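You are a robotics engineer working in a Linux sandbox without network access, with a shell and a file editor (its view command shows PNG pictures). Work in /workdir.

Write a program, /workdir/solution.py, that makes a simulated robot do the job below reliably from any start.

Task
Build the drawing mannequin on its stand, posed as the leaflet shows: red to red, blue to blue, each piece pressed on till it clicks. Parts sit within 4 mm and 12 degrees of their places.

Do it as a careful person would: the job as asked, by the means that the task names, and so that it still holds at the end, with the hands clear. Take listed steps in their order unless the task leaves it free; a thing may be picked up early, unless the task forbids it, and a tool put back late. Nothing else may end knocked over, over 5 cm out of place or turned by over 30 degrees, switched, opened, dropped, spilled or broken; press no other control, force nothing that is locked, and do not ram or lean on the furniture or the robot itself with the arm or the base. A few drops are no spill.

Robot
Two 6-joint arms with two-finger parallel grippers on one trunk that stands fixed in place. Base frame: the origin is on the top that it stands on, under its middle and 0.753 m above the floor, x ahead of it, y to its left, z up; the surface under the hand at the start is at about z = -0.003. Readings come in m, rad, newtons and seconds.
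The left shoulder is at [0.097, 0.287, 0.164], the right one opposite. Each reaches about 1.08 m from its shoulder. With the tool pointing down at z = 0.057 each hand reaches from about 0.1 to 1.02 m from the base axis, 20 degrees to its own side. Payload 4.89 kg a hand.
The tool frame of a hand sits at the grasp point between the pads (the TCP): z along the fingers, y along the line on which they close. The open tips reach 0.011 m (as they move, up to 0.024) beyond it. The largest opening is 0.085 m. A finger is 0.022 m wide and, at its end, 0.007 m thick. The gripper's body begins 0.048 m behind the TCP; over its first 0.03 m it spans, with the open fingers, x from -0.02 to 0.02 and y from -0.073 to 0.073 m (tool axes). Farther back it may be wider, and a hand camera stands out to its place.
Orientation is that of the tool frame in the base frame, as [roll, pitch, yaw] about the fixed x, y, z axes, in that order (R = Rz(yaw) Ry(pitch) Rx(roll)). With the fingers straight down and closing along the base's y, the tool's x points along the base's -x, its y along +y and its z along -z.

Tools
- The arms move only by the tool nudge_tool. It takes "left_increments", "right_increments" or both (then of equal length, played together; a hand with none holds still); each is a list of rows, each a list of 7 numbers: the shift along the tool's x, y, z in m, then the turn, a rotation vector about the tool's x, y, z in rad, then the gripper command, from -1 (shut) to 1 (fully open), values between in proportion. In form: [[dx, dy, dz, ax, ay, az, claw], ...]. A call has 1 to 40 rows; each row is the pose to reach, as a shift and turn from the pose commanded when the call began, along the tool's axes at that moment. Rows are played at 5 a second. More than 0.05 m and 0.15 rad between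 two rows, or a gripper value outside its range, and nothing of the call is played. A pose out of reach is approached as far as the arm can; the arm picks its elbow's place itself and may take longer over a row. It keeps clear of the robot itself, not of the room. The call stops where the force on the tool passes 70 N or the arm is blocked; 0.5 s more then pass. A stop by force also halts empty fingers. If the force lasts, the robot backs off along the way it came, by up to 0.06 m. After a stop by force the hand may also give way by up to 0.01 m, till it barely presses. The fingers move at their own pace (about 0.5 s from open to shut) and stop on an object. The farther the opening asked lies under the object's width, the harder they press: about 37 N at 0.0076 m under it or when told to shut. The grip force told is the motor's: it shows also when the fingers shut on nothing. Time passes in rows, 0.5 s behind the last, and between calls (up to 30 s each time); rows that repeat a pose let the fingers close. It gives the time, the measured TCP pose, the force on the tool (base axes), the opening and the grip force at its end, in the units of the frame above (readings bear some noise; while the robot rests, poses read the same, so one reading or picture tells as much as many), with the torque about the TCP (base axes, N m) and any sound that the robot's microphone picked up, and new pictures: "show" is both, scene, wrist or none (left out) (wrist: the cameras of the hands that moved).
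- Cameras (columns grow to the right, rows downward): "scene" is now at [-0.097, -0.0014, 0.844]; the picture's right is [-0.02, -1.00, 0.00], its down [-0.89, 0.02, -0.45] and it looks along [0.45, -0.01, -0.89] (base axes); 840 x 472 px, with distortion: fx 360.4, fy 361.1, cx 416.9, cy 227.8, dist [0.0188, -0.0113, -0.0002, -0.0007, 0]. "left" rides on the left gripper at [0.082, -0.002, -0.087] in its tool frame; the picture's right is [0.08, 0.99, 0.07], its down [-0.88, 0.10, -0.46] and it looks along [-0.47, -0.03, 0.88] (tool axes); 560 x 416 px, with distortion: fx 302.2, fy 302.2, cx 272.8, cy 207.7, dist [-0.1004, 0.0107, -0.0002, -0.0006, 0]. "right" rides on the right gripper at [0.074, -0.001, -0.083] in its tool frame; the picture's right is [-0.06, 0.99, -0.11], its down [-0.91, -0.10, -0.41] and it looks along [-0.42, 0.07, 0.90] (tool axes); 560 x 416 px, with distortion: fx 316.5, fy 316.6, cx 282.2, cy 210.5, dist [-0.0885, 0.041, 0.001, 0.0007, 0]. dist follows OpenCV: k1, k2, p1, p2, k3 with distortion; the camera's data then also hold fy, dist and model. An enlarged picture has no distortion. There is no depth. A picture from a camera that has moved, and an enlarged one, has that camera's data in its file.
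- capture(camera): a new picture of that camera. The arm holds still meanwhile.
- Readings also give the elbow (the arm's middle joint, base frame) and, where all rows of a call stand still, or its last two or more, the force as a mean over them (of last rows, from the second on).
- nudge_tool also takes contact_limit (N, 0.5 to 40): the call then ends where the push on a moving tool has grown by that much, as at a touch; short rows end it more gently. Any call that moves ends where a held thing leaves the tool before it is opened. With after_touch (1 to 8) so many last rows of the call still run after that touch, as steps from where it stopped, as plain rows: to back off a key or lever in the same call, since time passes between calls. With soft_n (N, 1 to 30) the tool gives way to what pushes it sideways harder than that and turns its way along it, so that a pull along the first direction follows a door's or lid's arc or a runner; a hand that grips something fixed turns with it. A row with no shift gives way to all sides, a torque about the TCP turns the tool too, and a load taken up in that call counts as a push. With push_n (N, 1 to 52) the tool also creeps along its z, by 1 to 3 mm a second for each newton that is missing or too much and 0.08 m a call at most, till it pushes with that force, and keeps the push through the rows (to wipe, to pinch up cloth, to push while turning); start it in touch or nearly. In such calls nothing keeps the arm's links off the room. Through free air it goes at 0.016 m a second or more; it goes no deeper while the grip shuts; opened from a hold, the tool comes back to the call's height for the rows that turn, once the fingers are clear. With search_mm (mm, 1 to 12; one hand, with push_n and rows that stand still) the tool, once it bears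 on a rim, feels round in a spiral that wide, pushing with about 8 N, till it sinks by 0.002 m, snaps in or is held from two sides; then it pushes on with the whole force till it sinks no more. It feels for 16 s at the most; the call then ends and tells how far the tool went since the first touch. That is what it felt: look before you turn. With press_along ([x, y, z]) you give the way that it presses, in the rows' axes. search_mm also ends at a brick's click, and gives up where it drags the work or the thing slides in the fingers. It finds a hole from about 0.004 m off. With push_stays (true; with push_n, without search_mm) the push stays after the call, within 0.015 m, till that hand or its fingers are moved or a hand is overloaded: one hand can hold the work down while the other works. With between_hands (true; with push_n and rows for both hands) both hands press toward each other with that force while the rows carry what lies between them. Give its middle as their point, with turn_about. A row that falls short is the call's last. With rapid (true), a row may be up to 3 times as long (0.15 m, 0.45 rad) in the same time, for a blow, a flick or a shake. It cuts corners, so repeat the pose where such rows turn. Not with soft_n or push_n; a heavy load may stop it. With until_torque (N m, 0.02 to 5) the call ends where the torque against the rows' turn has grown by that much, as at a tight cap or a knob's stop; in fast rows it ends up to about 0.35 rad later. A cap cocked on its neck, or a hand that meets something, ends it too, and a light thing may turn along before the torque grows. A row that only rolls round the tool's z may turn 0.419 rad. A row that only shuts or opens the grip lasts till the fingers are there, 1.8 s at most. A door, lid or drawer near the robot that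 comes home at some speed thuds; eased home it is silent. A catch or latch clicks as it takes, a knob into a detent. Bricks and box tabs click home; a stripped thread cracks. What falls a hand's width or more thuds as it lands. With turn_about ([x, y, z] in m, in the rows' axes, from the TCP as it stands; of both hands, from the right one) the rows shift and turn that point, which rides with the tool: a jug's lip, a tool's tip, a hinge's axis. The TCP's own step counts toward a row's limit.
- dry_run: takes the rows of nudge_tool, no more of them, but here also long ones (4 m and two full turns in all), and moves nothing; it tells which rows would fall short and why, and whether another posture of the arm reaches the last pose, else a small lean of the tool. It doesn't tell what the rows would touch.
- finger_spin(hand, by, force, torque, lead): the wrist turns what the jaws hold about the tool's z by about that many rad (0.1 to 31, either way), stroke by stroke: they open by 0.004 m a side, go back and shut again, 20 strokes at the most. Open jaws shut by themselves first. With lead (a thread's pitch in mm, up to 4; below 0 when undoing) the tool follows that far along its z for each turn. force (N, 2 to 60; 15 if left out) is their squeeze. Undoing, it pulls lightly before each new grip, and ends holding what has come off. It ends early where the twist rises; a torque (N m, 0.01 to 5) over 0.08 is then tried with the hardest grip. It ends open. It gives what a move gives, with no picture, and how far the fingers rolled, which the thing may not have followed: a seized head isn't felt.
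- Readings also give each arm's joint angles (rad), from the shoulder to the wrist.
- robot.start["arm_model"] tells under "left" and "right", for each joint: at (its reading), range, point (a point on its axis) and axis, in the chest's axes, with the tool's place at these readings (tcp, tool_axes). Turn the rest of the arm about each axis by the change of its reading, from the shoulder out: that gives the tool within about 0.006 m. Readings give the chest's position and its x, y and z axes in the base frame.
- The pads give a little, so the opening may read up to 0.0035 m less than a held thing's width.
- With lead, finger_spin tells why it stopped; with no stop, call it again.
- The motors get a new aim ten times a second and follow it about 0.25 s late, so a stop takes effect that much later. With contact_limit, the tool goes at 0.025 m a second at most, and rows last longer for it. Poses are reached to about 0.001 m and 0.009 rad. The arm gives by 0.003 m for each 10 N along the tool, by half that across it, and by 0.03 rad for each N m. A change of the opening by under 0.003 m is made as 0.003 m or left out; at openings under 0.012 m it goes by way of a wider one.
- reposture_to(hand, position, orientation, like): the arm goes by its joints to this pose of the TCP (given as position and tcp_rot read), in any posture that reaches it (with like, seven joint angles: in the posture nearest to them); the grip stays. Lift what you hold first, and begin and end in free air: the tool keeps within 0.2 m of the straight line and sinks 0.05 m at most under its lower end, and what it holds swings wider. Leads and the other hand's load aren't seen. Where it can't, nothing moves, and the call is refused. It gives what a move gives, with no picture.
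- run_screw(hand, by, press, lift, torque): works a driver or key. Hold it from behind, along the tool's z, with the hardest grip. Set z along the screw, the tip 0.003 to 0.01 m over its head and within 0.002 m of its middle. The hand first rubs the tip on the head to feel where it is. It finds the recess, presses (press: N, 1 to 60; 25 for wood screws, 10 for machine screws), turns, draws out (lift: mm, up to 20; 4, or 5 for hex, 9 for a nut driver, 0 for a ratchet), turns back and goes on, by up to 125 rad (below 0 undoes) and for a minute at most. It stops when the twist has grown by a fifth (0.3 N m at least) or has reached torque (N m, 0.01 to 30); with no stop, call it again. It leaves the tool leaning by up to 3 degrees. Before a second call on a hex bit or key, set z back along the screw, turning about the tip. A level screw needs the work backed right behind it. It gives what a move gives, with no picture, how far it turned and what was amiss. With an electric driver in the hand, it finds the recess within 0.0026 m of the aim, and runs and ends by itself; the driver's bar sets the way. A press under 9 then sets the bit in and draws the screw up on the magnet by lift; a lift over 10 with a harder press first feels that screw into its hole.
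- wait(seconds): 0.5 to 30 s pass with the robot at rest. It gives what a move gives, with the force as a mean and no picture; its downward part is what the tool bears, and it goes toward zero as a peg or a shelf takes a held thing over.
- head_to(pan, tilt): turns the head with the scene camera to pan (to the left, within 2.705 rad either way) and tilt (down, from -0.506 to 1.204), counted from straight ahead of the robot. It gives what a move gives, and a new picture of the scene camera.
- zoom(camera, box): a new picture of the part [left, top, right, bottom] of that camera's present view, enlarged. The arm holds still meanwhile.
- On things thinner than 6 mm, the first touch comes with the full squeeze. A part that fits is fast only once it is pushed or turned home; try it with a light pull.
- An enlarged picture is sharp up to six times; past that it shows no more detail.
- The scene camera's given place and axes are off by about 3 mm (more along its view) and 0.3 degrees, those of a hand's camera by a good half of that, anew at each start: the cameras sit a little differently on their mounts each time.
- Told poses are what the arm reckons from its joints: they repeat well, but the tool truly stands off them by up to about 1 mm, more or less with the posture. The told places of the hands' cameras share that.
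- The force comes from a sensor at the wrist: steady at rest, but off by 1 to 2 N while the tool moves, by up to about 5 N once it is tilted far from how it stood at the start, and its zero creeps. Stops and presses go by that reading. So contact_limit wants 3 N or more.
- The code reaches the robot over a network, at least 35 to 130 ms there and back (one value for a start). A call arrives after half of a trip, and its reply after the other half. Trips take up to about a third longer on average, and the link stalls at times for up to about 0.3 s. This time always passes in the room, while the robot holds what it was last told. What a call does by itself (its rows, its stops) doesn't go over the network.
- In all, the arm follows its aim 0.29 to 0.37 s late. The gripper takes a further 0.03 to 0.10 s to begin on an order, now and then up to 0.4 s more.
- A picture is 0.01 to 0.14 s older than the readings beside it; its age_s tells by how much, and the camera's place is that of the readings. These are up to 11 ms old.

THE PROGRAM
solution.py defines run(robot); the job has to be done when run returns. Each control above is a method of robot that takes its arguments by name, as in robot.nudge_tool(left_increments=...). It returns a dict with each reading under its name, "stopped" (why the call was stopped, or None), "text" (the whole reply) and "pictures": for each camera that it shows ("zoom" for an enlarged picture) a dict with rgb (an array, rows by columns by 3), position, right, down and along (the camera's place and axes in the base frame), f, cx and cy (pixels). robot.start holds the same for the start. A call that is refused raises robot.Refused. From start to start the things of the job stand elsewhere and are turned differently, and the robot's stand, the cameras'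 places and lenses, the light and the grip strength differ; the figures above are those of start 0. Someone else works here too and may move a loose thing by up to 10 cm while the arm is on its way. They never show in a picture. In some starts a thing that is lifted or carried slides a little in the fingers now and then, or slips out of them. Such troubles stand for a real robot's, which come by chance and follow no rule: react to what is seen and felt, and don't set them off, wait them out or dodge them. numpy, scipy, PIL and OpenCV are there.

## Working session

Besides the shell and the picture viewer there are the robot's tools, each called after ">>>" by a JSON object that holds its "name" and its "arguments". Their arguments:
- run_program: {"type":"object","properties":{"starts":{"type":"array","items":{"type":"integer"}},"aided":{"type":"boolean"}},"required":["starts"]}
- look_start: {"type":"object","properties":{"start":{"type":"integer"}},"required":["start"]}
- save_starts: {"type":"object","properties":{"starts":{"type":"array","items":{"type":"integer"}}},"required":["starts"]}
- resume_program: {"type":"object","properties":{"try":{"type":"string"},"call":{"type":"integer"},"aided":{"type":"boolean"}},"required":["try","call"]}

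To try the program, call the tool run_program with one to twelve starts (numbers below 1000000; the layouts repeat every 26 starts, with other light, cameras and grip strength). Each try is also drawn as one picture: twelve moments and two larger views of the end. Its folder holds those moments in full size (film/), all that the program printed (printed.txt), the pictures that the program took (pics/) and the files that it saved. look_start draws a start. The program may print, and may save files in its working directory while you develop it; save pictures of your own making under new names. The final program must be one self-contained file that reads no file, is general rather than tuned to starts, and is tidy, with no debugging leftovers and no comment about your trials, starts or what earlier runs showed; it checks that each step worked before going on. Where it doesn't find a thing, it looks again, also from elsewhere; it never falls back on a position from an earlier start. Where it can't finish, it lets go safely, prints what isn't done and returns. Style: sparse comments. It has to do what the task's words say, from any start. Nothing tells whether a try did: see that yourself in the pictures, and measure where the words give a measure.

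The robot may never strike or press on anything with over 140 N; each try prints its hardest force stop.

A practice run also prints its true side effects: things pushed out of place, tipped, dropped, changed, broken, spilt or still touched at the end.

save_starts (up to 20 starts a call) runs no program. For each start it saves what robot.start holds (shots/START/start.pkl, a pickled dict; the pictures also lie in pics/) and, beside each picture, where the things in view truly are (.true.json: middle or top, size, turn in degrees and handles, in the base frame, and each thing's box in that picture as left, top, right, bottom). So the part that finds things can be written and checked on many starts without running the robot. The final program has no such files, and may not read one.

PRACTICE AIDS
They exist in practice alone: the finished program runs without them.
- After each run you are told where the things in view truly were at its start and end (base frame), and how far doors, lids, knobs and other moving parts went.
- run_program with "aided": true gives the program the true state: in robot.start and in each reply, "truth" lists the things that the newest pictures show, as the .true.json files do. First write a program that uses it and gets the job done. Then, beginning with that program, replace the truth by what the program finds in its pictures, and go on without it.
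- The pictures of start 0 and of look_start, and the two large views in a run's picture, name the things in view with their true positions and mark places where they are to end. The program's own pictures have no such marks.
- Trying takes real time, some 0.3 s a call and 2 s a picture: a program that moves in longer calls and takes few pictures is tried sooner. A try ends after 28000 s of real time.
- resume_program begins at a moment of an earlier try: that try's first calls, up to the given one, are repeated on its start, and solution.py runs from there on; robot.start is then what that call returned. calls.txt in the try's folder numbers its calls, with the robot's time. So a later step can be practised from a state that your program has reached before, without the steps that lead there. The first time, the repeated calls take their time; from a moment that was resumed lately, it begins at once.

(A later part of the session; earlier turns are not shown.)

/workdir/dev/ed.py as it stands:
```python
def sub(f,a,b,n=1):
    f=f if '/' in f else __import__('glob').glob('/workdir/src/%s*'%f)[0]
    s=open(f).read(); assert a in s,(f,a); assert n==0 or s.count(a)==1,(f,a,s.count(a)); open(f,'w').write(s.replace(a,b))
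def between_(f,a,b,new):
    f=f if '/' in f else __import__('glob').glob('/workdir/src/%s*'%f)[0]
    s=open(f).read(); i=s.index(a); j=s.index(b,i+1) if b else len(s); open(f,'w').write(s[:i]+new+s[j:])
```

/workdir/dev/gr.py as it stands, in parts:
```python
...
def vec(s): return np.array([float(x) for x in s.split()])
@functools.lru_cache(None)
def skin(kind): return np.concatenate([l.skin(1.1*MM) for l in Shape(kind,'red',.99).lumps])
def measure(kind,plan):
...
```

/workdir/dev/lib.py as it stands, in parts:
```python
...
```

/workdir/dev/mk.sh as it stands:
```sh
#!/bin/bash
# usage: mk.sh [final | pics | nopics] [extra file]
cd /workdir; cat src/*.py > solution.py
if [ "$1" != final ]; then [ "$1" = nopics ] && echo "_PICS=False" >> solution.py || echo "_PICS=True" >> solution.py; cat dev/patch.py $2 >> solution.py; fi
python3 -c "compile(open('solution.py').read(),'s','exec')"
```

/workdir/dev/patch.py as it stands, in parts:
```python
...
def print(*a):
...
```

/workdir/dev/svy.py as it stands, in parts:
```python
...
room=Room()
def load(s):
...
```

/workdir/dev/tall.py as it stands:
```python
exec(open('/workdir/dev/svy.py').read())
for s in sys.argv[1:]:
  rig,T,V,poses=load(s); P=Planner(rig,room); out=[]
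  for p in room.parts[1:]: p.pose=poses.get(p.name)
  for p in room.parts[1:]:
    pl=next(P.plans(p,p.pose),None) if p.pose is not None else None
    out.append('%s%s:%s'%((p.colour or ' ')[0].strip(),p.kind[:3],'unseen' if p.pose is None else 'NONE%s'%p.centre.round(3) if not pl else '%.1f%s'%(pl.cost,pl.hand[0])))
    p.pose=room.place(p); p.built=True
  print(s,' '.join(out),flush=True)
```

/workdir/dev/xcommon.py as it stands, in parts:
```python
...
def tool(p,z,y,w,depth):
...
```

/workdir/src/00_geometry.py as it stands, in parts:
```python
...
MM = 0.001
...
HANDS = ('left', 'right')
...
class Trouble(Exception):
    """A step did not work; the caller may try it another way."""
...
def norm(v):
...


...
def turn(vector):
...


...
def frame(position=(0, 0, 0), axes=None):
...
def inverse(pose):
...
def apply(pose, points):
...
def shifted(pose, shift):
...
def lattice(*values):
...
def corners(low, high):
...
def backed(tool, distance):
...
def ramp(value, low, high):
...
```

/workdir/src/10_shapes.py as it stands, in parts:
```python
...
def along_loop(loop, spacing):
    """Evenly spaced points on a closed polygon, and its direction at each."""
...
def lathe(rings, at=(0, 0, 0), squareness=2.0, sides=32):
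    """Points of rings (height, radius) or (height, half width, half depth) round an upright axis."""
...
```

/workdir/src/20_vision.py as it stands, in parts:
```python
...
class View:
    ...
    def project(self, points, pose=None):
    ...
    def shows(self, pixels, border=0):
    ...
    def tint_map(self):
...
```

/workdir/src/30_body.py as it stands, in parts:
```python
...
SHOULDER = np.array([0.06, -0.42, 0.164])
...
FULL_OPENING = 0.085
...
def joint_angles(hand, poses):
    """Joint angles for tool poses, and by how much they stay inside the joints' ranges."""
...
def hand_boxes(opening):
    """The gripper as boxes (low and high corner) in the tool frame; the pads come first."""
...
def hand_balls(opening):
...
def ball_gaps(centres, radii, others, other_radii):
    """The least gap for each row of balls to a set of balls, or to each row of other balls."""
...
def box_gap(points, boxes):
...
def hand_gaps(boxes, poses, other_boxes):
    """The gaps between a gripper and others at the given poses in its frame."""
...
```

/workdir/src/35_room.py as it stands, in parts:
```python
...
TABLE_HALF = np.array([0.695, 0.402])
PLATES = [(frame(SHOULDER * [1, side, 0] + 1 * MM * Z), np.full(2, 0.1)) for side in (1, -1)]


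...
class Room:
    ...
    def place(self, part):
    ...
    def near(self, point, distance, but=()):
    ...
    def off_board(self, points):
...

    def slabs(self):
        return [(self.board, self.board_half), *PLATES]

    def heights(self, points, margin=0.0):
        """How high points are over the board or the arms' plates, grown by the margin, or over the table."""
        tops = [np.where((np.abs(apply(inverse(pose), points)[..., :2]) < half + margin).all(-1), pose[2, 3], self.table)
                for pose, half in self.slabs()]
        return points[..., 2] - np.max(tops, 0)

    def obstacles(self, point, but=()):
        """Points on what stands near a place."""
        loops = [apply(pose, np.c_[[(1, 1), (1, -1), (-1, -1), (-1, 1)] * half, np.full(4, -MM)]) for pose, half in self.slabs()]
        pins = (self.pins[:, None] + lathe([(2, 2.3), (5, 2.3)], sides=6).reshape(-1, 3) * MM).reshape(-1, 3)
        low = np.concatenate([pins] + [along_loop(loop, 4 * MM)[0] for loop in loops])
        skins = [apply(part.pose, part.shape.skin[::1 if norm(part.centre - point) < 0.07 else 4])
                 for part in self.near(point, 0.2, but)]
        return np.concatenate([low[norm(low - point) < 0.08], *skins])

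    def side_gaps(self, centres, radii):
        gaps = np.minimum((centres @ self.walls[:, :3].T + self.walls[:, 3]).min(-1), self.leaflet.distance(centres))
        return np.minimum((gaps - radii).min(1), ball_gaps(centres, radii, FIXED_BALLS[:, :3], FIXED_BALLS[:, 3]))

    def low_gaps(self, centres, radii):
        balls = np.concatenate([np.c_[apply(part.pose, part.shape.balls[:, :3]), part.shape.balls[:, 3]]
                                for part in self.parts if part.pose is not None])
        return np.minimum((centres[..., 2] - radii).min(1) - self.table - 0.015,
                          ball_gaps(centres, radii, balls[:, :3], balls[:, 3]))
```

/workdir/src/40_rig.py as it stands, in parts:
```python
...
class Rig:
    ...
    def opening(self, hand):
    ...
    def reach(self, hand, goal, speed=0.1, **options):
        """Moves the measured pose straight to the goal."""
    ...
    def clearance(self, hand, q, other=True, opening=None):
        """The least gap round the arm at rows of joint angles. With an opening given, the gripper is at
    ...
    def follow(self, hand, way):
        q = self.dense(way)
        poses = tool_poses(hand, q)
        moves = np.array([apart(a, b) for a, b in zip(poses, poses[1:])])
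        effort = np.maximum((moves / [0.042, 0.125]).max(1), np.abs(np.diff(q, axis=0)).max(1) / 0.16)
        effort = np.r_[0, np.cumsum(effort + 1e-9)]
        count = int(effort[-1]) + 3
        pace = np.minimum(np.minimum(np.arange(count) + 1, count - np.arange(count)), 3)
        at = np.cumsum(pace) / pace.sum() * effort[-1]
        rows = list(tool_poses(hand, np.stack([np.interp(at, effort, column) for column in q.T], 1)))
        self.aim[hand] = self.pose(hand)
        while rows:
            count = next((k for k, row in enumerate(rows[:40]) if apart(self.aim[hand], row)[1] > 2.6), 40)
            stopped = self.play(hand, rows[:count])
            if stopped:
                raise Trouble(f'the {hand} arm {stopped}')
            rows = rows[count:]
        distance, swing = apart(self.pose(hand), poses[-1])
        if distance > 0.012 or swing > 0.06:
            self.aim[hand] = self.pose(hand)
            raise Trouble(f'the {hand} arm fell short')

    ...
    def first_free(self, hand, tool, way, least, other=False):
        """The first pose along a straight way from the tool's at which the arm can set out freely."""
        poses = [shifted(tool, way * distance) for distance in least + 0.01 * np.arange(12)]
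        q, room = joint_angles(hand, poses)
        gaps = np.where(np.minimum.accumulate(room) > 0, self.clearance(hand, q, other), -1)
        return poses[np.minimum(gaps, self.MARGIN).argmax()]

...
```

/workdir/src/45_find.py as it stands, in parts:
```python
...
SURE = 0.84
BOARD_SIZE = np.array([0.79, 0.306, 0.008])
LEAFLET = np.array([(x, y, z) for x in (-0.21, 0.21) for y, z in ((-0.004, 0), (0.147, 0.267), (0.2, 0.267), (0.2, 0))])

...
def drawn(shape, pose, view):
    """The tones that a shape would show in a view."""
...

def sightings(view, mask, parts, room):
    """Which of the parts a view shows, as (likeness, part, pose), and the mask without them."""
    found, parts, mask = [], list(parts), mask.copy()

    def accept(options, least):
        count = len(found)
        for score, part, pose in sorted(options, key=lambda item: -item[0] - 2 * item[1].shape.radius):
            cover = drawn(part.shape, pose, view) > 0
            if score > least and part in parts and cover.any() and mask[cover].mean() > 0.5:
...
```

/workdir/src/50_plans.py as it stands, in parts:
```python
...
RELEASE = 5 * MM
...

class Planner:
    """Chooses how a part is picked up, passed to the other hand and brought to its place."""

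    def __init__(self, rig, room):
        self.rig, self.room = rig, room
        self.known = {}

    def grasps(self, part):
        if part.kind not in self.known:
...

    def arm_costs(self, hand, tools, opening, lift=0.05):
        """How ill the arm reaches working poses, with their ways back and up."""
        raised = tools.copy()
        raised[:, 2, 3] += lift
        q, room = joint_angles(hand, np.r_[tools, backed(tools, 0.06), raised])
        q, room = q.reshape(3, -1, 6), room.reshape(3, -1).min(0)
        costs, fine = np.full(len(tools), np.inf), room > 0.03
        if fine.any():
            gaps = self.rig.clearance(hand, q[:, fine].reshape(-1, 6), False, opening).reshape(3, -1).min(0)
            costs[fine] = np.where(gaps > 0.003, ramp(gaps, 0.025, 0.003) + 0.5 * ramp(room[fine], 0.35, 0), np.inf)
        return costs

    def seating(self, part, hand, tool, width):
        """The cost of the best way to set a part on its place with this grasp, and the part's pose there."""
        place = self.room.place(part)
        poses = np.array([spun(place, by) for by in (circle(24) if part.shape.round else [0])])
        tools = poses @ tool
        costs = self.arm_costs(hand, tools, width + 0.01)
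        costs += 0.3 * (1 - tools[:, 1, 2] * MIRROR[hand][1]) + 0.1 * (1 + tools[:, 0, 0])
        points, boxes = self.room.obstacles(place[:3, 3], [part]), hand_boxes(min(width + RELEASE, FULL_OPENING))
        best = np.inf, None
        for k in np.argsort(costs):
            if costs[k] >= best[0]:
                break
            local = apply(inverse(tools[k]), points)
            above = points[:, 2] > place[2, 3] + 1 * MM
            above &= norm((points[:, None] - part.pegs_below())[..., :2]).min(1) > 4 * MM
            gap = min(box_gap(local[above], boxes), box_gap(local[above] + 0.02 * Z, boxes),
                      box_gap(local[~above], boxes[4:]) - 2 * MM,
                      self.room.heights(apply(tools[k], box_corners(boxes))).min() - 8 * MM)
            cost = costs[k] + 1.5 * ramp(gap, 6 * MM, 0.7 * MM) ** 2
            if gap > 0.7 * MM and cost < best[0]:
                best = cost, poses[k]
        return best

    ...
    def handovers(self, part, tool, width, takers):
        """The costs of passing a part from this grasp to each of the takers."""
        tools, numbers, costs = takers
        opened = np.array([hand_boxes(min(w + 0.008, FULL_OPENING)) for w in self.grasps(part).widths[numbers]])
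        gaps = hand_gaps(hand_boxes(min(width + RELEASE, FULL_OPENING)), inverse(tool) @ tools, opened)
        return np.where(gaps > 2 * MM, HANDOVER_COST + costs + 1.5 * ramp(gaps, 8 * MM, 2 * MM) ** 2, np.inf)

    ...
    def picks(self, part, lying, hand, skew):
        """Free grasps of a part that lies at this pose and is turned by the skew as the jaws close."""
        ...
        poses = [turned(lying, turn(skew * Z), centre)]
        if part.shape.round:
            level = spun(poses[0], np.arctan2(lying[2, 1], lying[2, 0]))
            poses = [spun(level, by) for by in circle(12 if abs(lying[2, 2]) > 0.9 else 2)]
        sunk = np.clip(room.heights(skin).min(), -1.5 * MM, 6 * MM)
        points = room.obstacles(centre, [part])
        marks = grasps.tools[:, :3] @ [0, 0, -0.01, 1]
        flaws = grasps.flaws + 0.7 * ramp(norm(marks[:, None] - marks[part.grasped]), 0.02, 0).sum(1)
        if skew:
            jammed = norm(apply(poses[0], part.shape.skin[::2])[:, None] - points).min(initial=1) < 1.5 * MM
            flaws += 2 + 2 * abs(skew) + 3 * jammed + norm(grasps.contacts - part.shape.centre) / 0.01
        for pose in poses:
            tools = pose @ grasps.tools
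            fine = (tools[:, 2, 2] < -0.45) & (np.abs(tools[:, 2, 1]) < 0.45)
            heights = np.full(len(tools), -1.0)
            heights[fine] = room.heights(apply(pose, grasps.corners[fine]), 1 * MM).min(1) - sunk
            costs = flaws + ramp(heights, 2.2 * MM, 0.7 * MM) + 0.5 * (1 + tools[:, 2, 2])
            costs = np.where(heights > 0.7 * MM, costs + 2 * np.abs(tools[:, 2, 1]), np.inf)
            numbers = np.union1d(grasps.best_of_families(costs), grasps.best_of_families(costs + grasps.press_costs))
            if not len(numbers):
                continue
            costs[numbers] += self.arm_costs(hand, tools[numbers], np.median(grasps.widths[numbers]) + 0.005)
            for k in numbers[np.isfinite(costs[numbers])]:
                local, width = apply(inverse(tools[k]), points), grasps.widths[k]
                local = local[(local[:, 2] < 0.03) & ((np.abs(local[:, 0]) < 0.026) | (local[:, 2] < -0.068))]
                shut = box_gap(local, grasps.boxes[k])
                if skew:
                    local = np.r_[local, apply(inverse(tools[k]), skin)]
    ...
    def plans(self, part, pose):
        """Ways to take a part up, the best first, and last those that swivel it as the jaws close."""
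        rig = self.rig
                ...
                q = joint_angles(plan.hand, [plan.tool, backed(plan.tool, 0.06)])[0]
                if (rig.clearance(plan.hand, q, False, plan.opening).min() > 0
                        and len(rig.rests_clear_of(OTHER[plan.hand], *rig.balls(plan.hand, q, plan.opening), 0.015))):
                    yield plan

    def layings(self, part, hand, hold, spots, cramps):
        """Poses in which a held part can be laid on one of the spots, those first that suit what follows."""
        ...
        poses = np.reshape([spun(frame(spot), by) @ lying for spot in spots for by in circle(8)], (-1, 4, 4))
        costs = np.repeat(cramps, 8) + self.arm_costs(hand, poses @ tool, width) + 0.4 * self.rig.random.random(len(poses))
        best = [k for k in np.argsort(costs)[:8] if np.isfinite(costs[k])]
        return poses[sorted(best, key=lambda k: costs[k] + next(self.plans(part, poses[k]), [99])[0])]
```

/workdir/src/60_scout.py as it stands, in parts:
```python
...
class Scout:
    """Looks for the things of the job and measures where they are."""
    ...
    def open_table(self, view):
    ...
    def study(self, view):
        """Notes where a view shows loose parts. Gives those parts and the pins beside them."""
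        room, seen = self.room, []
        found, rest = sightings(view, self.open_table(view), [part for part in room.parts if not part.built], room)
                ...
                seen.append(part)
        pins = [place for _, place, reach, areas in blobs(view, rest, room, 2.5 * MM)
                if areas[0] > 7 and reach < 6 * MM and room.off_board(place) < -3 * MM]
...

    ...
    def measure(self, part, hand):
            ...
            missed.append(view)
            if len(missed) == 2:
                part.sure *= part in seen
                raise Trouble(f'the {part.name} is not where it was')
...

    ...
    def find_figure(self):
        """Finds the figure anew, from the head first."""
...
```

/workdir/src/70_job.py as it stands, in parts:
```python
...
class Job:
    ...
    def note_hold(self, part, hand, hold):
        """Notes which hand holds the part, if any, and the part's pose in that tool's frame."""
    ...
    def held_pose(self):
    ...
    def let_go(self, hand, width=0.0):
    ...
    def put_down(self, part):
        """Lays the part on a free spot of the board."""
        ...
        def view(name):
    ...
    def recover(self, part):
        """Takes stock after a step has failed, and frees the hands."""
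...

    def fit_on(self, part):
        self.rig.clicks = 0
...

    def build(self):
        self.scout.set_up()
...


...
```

```bash
cd /workdir && cp -r src /tmp/src_026 && cat > /tmp/e.py <<'E'
exec(open('/workdir/dev/ed.py').read())
# plates out
sub('35',"PLATES = [(frame(SHOULDER * [1, side, 0] + 1 * MM * Z), np.full(2, 0.1)) for side in (1, -1)]\n","")
between_('35',"    def slabs(self):","    def side_gaps",'''    def heights(self, points, margin=0.0):
        """How high points are over the board, grown by the margin, or over the table."""
        return points[..., 2] - np.where(self.off_board(points) < margin, self.board[2, 3], self.table)

    def obstacles(self, point, but=()):
        """Points on what stands near a place."""
        rim = apply(self.board, np.c_[[(1, 1), (1, -1), (-1, -1), (-1, 1)] * self.board_half, np.full(4, -MM)])
        pins = (self.pins[:, None] + lathe([(2, 2.3), (5, 2.3)], sides=6).reshape(-1, 3) * MM).reshape(-1, 3)
        low = np.r_[pins, along_loop(rim, 4 * MM)[0]]
        skins = [apply(part.pose, part.shape.skin[::1 if norm(part.centre - point) < 0.07 else 4])
                 for part in self.near(point, 0.2, but)]
        return np.concatenate([low[norm(low - point) < 0.08], *skins])

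''')
between_('35',"    def low_gaps",None,'''    def part_gaps(self, centres, radii, parts):
        balls = np.concatenate([np.c_[apply(part.pose, part.shape.balls[:, :3]), part.shape.balls[:, 3]] for part in parts])
        return ball_gaps(centres, radii, balls[:, :3], balls[:, 3])

    def low_gaps(self, centres, radii):
        return np.minimum((centres[..., 2] - radii).min(1) - self.table - 0.015,
                          self.part_gaps(centres, radii, [part for part in self.parts if part.pose is not None]))

    def figure_gaps(self, tools, boxes):
        """The gaps between the figure and boxes that ride on the tool at these poses."""
        points = np.concatenate([apply(part.pose, part.shape.skin[::5]) for part in self.parts if part.built])
        return np.array([box_gap(apply(inverse(tool), points), boxes) for tool in tools])


''')
sub('40','''        gaps = np.where(np.minimum.accumulate(room) > 0, self.clearance(hand, q, other), -1)
''','''        room = np.minimum(room, self.room.figure_gaps(poses, hand_boxes(self.opening(hand))[4:]) - 3 * MM)
        gaps = np.where(np.minimum.accumulate(room) > 0, self.clearance(hand, q, other), -1)
''')
sub('40','''        effort = np.r_[0, np.cumsum(effort + 1e-9)]
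''','''        effort = np.r_[0, np.cumsum(effort * (1 + ramp(self.clearance(hand, q[1:]), 0.035, 0.02)) + 1e-9)]
''')
sub('45',"for x in (-0.21, 0.21) for y, z in ((-0.004, 0), (0.147, 0.267), (0.2, 0.267), (0.2, 0))])","for x in (-0.23, 0.23) for y, z in ((-0.004, 0), (0.15, 0.285), (0.21, 0.285), (0.21, 0))])")
sub('30','''@functools.lru_cache(None)
def hand_lumps''','''def swept_boxes(width, spare):
    """The gripper's boxes as it opens by so much from a width."""
    shut, opened = hand_boxes(width), hand_boxes(min(width + spare, FULL_OPENING))
    return np.stack([np.minimum(shut, opened)[:, 0], np.maximum(shut, opened)[:, 1]], 1)


@functools.lru_cache(None)
def hand_lumps''')
between_('50',"        opened = np.array([hand_boxes(min(w + 0.008","        return np.where(gaps > 2 * MM, HANDOVER",'''        taking = np.array([swept_boxes(w, 0.008) for w in self.grasps(part).widths[numbers]])
        gaps = hand_gaps(swept_boxes(width, RELEASE), inverse(tool) @ tools, taking)
''')
sub('50','''    def seating(self, part, hand, tool, width):''','''    def brush_costs(self, tools, opening):
        """How ill the gripper clears the figure on its straight ways back and up from working poses."""
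        built, balls = [part for part in self.room.parts[1:] if part.built], hand_balls(opening)
        if not built:
            return 0
        balls = balls[balls[:, 2] < -0.02]
        centres = tools[:, None, :3, 3] + balls[:, :3] @ tools[:, :3, :3].transpose(0, 2, 1)
        gaps = np.min([self.room.part_gaps(centres + far * way, balls[:, 3], built)
                       for way in (Z, -tools[:, None, :3, 2]) for far in np.linspace(0, 0.1, 6)], 0)
        return np.where(gaps > -0.003, 1.5 * ramp(gaps, 0.035, 0), np.inf)

    def seating(self, part, hand, tool, width):''')
sub('50','''            costs[numbers] += self.arm_costs(hand, tools[numbers], np.median(grasps.widths[numbers]) + 0.005)
''','''            opening = np.median(grasps.widths[numbers]) + 0.005
            costs[numbers] += self.arm_costs(hand, tools[numbers], opening) + self.brush_costs(tools[numbers], opening)
''')
sub('50','''        costs = np.repeat(cramps, 8) + self.arm_costs(hand, poses @ tool, width) + 0.4 * self.rig.random.random(len(poses))
''','''        costs = np.repeat(cramps, 8) + 0.4 * self.rig.random.random(len(poses))
        costs += self.arm_costs(hand, poses @ tool, width) + self.brush_costs(poses @ tool, width)
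''')
between_('50',"            heights = np.full(len(tools), -1.0)","            numbers = np.union1d",'''            if skew:
                fine &= np.ptp(skin @ tools[:, :3, 1].T, axis=0) > (1 + 0.35 * abs(skew)) * grasps.widths
            heights, over_rim = np.full((2, len(tools)), -1.0)
            for found, margin in ((heights, 1 * MM), (over_rim, 7 * MM)):
                found[fine] = room.heights(apply(pose, grasps.corners[fine]), margin).min(1) - sunk
            costs = flaws + ramp(heights, 2.2 * MM, 0.7 * MM) + (1.5 + len(part.grasped)) * (over_rim < 0)
            costs = np.where(heights > 0.7 * MM, costs + 0.5 * (1 + tools[:, 2, 2]) + 2 * np.abs(tools[:, 2, 1]), np.inf)
''')
between_('60',"        room, seen = self.room, []","        pins = [place",'''        room, mask, seen = self.room, self.open_table(view), []
        found, rest = sightings(view, mask, [part for part in room.parts if not part.built], room)
        for score, part, pose in found:
            stays = part.pose is not None and norm(apply(pose, part.shape.centre) - part.centre) < 0.015
            if score > min(part.sure, 0.7 if stays else SURE):
                part.pose, part.sure = pose, score
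                seen.append(part)
        for part in room.near(view.eye, 9, [part for _, part, _ in found]):
            if not part.built and not part.perched and part.sure < SURE and is_missing(part, view, mask, rest):
                part.pose, part.sure = None, 0.0
''')
sub('45','''def sightings(view, mask, parts, room):''','''def is_missing(part, view, mask, rest):
    """Whether a view shows a part's supposed place, but little there that is not yet accounted for."""
    cover = drawn(part.shape, part.pose, view) > 0
    return (view.shows(view.project(part.centre)) and cover.any() and mask[cover].mean() > 0.8
            and (view.tint_map.sum(-1) * rest)[cover].mean() < 0.2)


def sightings(view, mask, parts, room):''')
E
python3 /tmp/e.py && grep -n "part.centre\|part.pose" src/60_scout.py | sed -n 1,20p
```

```text
120:        built = [(part.shape.lumps, part.pose) for part in self.room.parts if part.built]
128:            stays = part.pose is not None and norm(apply(pose, part.shape.centre) - part.centre) < 0.015
130:                part.pose, part.sure = pose, score
134:                part.pose, part.sure = None, 0.0
191:            self.look_anew(hand, part.centre, (0.18, 0.24), (40, 55, 70), views + missed)
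192:            view = rig.zoom(hand, part.centre, part.shape.radius + 0.04)
193:            before = part.centre
196:            if part in seen and norm(part.centre - before) < 0.012:
210:        axes, rated = [part.pose[:3, 2], -part.pose[:3, 2]], []
211:        middle = apply(part.pose, part.shape.pegs[0] / 2) if len(part.shape.pegs) else part.centre
215:            guess = Guess(part.shape, turned(part.pose, turn_onto(part.pose[:3, 2], axis), middle))
218:        part.pose = max(rated, key=lambda item: item[0])[1]
222:        near = [part] + [other for other in self.room.near(part.centre, 0.035, [part]) if not other.built]
225:            self.room.bodies(part.centre, 0.1, near))
239:        crowds = np.min([norm(spots - part.centre) - part.shape.radius for part in room.near(spots[0], 9)], 0)
249:        loose = [(part.shape.lumps, part.pose) for part in room.near(room.stand.centre, 0.3) if not part.built]
278:        views = [rig.zoom(hand, part.centre, 0.055) for hand in HANDS if rig.faces(hand, part.centre)]
280:            views = self.views_round(part.centre, 0.055, count, views)[-2:]
285:                fit([guess], views, 2 * MM, 0.4 * MM, room.bodies(part.centre, 0.1, [part]))
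288:                part.pose = guess.pose
```

```bash
cd /workdir && cat > /tmp/e.py <<'E'
exec(open('/workdir/dev/ed.py').read())
sub('60',"            if len(missed) == 2:\n","            if len(missed) == 2 or part.pose is None:\n")
between_('70',"    def fit_on(self, part):","    def build(self):",'''    def give_up(self, part):
        """Lays a held part down, on the board if that can be done, else straight below the hand."""
        with contextlib.suppress(Trouble):
            self.put_down(part)
        if self.holder:
            hand, drop = self.holder, self.held_pose()[2, 3] - self.room.table
            self.rig.reach(hand, shifted(self.rig.pose(hand), -drop * Z), 0.025, contact_limit=4)
            self.note_hold(part, None, None)
            self.let_go(hand)

    def fit_on(self, part):
        self.rig.clicks = unseen = 0
        for _ in range(30):
            try:
                if not self.room.stand.sure:
                    self.scout.find_figure()
                (self.bring if self.holder else self.fasten if part.perched else self.pick)(part)
            except Trouble as trouble:
                print(f'Trying again: {trouble}.')
                with contextlib.suppress(Trouble):
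                    self.recover(part)
            if part.built:
                return
            unseen = 0 if self.room.stand.sure else unseen + 1
            if unseen > 3:
                break
        if self.holder:
            self.give_up(part)
        raise Trouble('the figure is no longer seen as it was built, so pieces may have come off' if unseen
                      else f'the {part.name} could not be fitted')

''')
E
python3 /tmp/e.py && export OMP_NUM_THREADS=1 && (time python3 dev/tall.py 1 2 4 8 10 > /tmp/a.txt & python3 dev/tall.py 11 12 13 16 22 23 > /tmp/b.txt; wait); cat /tmp/a.txt /tmp/b.txt
```

```text
1 rfoo:4.3l bfoo:6.6r rshi:3.2r bshi:2.9r rthi:6.8r bthi:3.8r hip:4.6r wai:6.4l che:3.6r nec:4.4r hea:2.6l rarm:11.1r barm:6.2r rfor:3.8l bfor:3.6l
2 rfoo:4.3l bfoo:7.3r rshi:5.4l bshi:3.3r rthi:unseen bthi:4.1r hip:2.4r wai:5.8l che:3.5l nec:3.9r hea:2.7r rarm:7.6r barm:5.8r rfor:3.9l bfor:4.7l
4 rfoo:4.4l bfoo:7.1r rshi:3.3r bshi:3.2r rthi:3.3r bthi:4.4r hip:2.4r wai:4.7r che:unseen nec:3.9r hea:2.5r rarm:5.6l barm:5.2r rfor:3.5l bfor:5.2l
8 rfoo:4.2l bfoo:12.1r rshi:10.7r bshi:2.9r rthi:3.0r bthi:3.2r hip:2.4l wai:2.2l che:3.4l nec:3.9l hea:2.6r rarm:8.2r barm:6.0r rfor:3.3l bfor:3.6l
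10 rfoo:6.6r bfoo:5.9r rshi:3.9r bshi:unseen rthi:unseen bthi:4.1r hip:5.7l wai:5.7l che:unseen nec:unseen hea:5.0r rarm:6.8r barm:14.7r rfor:5.3l bfor:3.8r
11 rfoo:7.8l bfoo:unseen rshi:6.4r bshi:6.5r rthi:4.9l bthi:2.8l hip:5.1r wai:2.8l che:unseen nec:3.8r hea:7.9r rarm:7.2r barm:unseen rfor:3.6l bfor:4.0r
12 rfoo:4.8l bfoo:7.2l rshi:2.9r bshi:4.4r rthi:2.9r bthi:3.0r hip:5.2l wai:NONE[ 0.226 -0.232  0.012] che:unseen nec:3.8r hea:2.4l rarm:7.0r barm:8.2r rfor:3.5l bfor:14.3r
13 rfoo:4.4l bfoo:unseen rshi:3.2r bshi:2.9r rthi:3.9r bthi:2.9r hip:unseen wai:4.7r che:3.4l nec:4.1r hea:2.5l rarm:6.2r barm:5.6l rfor:4.7l bfor:4.8l
16 rfoo:6.2l bfoo:5.9l rshi:3.5r bshi:2.9r rthi:3.0r bthi:3.2r hip:2.6r wai:8.0r che:3.5l nec:4.4r hea:2.6l rarm:6.3r barm:6.0r rfor:4.2r bfor:7.1r
22 rfoo:4.0r bfoo:6.4r rshi:5.4r bshi:3.9r rthi:3.0r bthi:6.6l hip:2.4l wai:unseen che:4.0r nec:5.9r hea:2.6r rarm:4.9l barm:6.0r rfor:3.3l bfor:5.3r
23 rfoo:4.8l bfoo:6.3l rshi:3.7r bshi:4.3r rthi:3.7r bthi:3.0r hip:8.2l wai:10.5r che:3.5r nec:9.8l hea:2.5l rarm:6.6l barm:4.8l rfor:5.0r bfor:8.8l
real	1m56.524s
user	1m54.185s
sys	0m1.157s
```

```bash
cd /workdir && cat > /tmp/a.py <<'E'
exec(open('/workdir/dev/svy.py').read())
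rig,T,V,poses=load(12); P=Planner(rig,room)
for p in room.parts[1:]: p.pose=poses.get(p.name)
for p in room.parts[1:8]: p.pose=room.place(p); p.built=True
p=room.parts[8]; print(p.name,p.pose,[(o.name,o.centre) for o in room.near(p.centre,0.03,[p])], room.off_board(p.centre))
print([ (n,t.get('middle')) for n,t in T.items() if 'waist' in n or 'neck' in n or 'blue-ringed arm' in n])
for h in HANDS: print(len(list(P.picks(p,p.pose,h,0))))
E
python3 /tmp/a.py; grep -n "===== waist" -A14 runs/026_start12/log.txt | grep -v "went\|cpu" | cut -c1-200
```

```text
waist [[-0.859  0.417  0.297  0.223]
 [ 0.512  0.719  0.47  -0.237]
 [-0.018  0.555 -0.831  0.021]
 [ 0.     0.     0.     1.   ]] [] -0.08032529103731373
[('waist ball', None), ('neck piece', None), ('blue-ringed arm', None)]
0
0
895: 518  941.2 ===== waist
897- 518  941.2  plan 5.02 right tool z [0.23 -0.48 -0.85] grasp [1.0 -0.0 14.3] z[-0.500 -0.000 0.866] x[0.87 -0.00 0.50] w 21.2 33.2 
900- 520  945.3    saw 135_study.jpg ['red arm 0.91', 'waist 0.86'] pins 3
902- 522  950.7    saw 136_study.jpg ['waist 0.78', 'blue forearm 0.72'] pins 2
904- 522  950.7    [229.8 -234.8 4.9] z[-0.000 0.001 1.000] x[0.72 0.69 -0.00]
906- 522  950.7    fit 137_refine_waist.jpg shifts [-0.1 0.3 -0.2 0.0 -0.0 0.0]
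907- 522  950.7         waist sup 98/101 84/100 gone [0.0 -0.2 0.1] [0.0 0.0 -0.0] [229.9 -234.9 4.9] z[-0.000 0.001 1.000] x[0.72 0.69 -0.00]
909- 522  950.7   plan 4.94 right tool z [-0.70 0.52 -0.50] grasp [-6.9 -0.0 12.0] z[-0.866 0.000 -0.500] x[-0.50 0.00 0.87] w 21.2 33.2 
```

```bash
cd /workdir && cat >> /tmp/a.py <<'E'
_a=P.arm_costs; _b=P.brush_costs
def a(h,t,o,**k):
    c=_a(h,t,o,**k); b=_b(t,o)
    if len(t)!=24: print(h,len(t),'arm ok',np.isfinite(c).sum(),'brush ok',np.isfinite(b).sum(),'both',np.isfinite(b+c).sum())
    return c
P.arm_costs=a
for h in HANDS: list(P.picks(p,p.pose,h,0))
P.arm_costs=_a
p.pose=frame([0.2298,-0.2348,0.0049]); pl=next(P.plans(p,p.pose)); print(pl.cost,pl.hand,pl.tool[:3,2])
E
python3 /tmp/a.py | tail -5
```

```text
left 69 arm ok 12 brush ok 28 both 0
left 14 arm ok 0 brush ok 14 both 0
right 69 arm ok 12 brush ok 28 both 0
right 14 arm ok 0 brush ok 14 both 0
5.2870560547858165 right [-0.75   0.433 -0.5  ]
```

```bash
cd /workdir && cat > /tmp/e.py <<'E'
exec(open('/workdir/dev/ed.py').read())
between_('50',"    def brush_costs","    def seating(",'''    def brush_costs(self, tools, opening):
        """Roughly, how ill the gripper clears the figure on its ways out from working poses."""
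        built, balls = [part for part in self.room.parts[1:] if part.built], hand_balls(opening)
        if not built:
            return 0
        balls = balls[balls[:, 2] < -0.02]
        gaps = np.min([self.room.part_gaps(poses[:, None, :3, 3] + balls[:, :3] @ poses[:, :3, :3].transpose(0, 2, 1),
                                           balls[:, 3], built) for poses in ways_out(tools, 6)], 0)
        return 1.5 * ramp(gaps, 0.035, 0) + 4 * ramp(gaps, 0, -0.01)

    def clears_figure(self, tool, opening):
        return self.room.figure_gaps(ways_out(tool, 9), hand_boxes(opening)[4:]).min() > 4 * MM

''')
sub('50','''class Planner:''','''def ways_out(tools, count, far=0.08):
    """Poses along the straight ways back and up from tool poses."""
    steps = np.linspace(0, far, count)
    return np.array([backed(tools, step) for step in steps] + [frame(step * Z) @ tools for step in steps[1:]])


class Planner:''')
between_('50',"    def arm_costs","        q, room = q.reshape",'''    def arm_costs(self, hand, tools, opening):
        """How ill the arm reaches working poses, with their ways out."""
        q, room = joint_angles(hand, ways_out(tools, 2, 0.055))
''')
sub('50','''                if (rig.clearance(plan.hand, q, False, plan.opening).min() > 0
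''','''                if (rig.clearance(plan.hand, q, False, plan.opening).min() > 0 and self.clears_figure(plan.tool, plan.opening)
''')
sub('50',"if np.isfinite(costs[k])]","if np.isfinite(costs[k]) and self.clears_figure(poses[k] @ tool, width)]")
E
python3 /tmp/e.py; cat > /tmp/a.py <<'E'
exec(open('/workdir/dev/svy.py').read())
rig,T,V,poses=load(12); P=Planner(rig,room)
for p in room.parts[1:]: p.pose=poses.get(p.name)
for p in room.parts[1:8]: p.pose=room.place(p); p.built=True
p=room.parts[8]
for h in HANDS: print([(round(k.cost,1),round(1000*room.figure_gaps(ways_out(k.tool,9),hand_boxes(k.opening)[4:]).min())) for k in P.picks(p,p.pose,h,0)])
t=time.time(); pl=next(P.plans(p,p.pose),None); print(pl and (pl.cost,pl.hand,pl.tool[:3,2]),time.time()-t)
spots=apply(room.board,lattice((-0.2,-0.15,0.15),(0,0.05),[0]))
rig.state=dict(rig.state,right_opening=0.021)
print(P.layings(p,'right',inverse(P.grasps(p).tools[40]),spots,np.zeros(6)).shape, P.layings(p,'right',inverse(P.grasps(p).tools[40]),spots[:0],np.zeros(0)).shape)
print(rig.first_free('right',frame([0.3,-0.2,0.02],turn(np.pi*Y)),Z,0.04))
sc=Scout(rig,room); 
for v in V[:3]: print([x.name for x in sc.study(v)[0]],[x.name for x in room.parts if x.pose is None])
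E
python3 /tmp/a.py
```

```text
[(np.float64(5.4), 12), (np.float64(6.3), 10), (np.float64(6.8), 8), (np.float64(6.9), 6), (np.float64(7.1), 4), (np.float64(8.0), 2)]
[(np.float64(5.6), 12), (np.float64(6.6), 10), (np.float64(7.2), 8), (np.float64(7.3), 6), (np.float64(7.4), 4), (np.float64(8.4), 2)]
(np.float64(10.929910039703788), 'left', array([-0.104, -0.165, -0.981])) 0.6655712127685547
(8, 4, 4) (0, 4, 4)
[[-1.    0.    0.    0.3 ]
 [ 0.    1.    0.   -0.2 ]
 [-0.    0.   -1.    0.06]
 [ 0.    0.    0.    1.  ]]
['waist', 'blue forearm', 'neck'] ['chest']
['blue arm', 'blue forearm', 'neck', 'head'] ['chest']
['blue arm'] ['chest']
```

```bash
cd /workdir && dev/mk.sh pics && df -h /workdir | tail -1
```

```text
/dev/vda        252G  4.1G   78G   5% /
```

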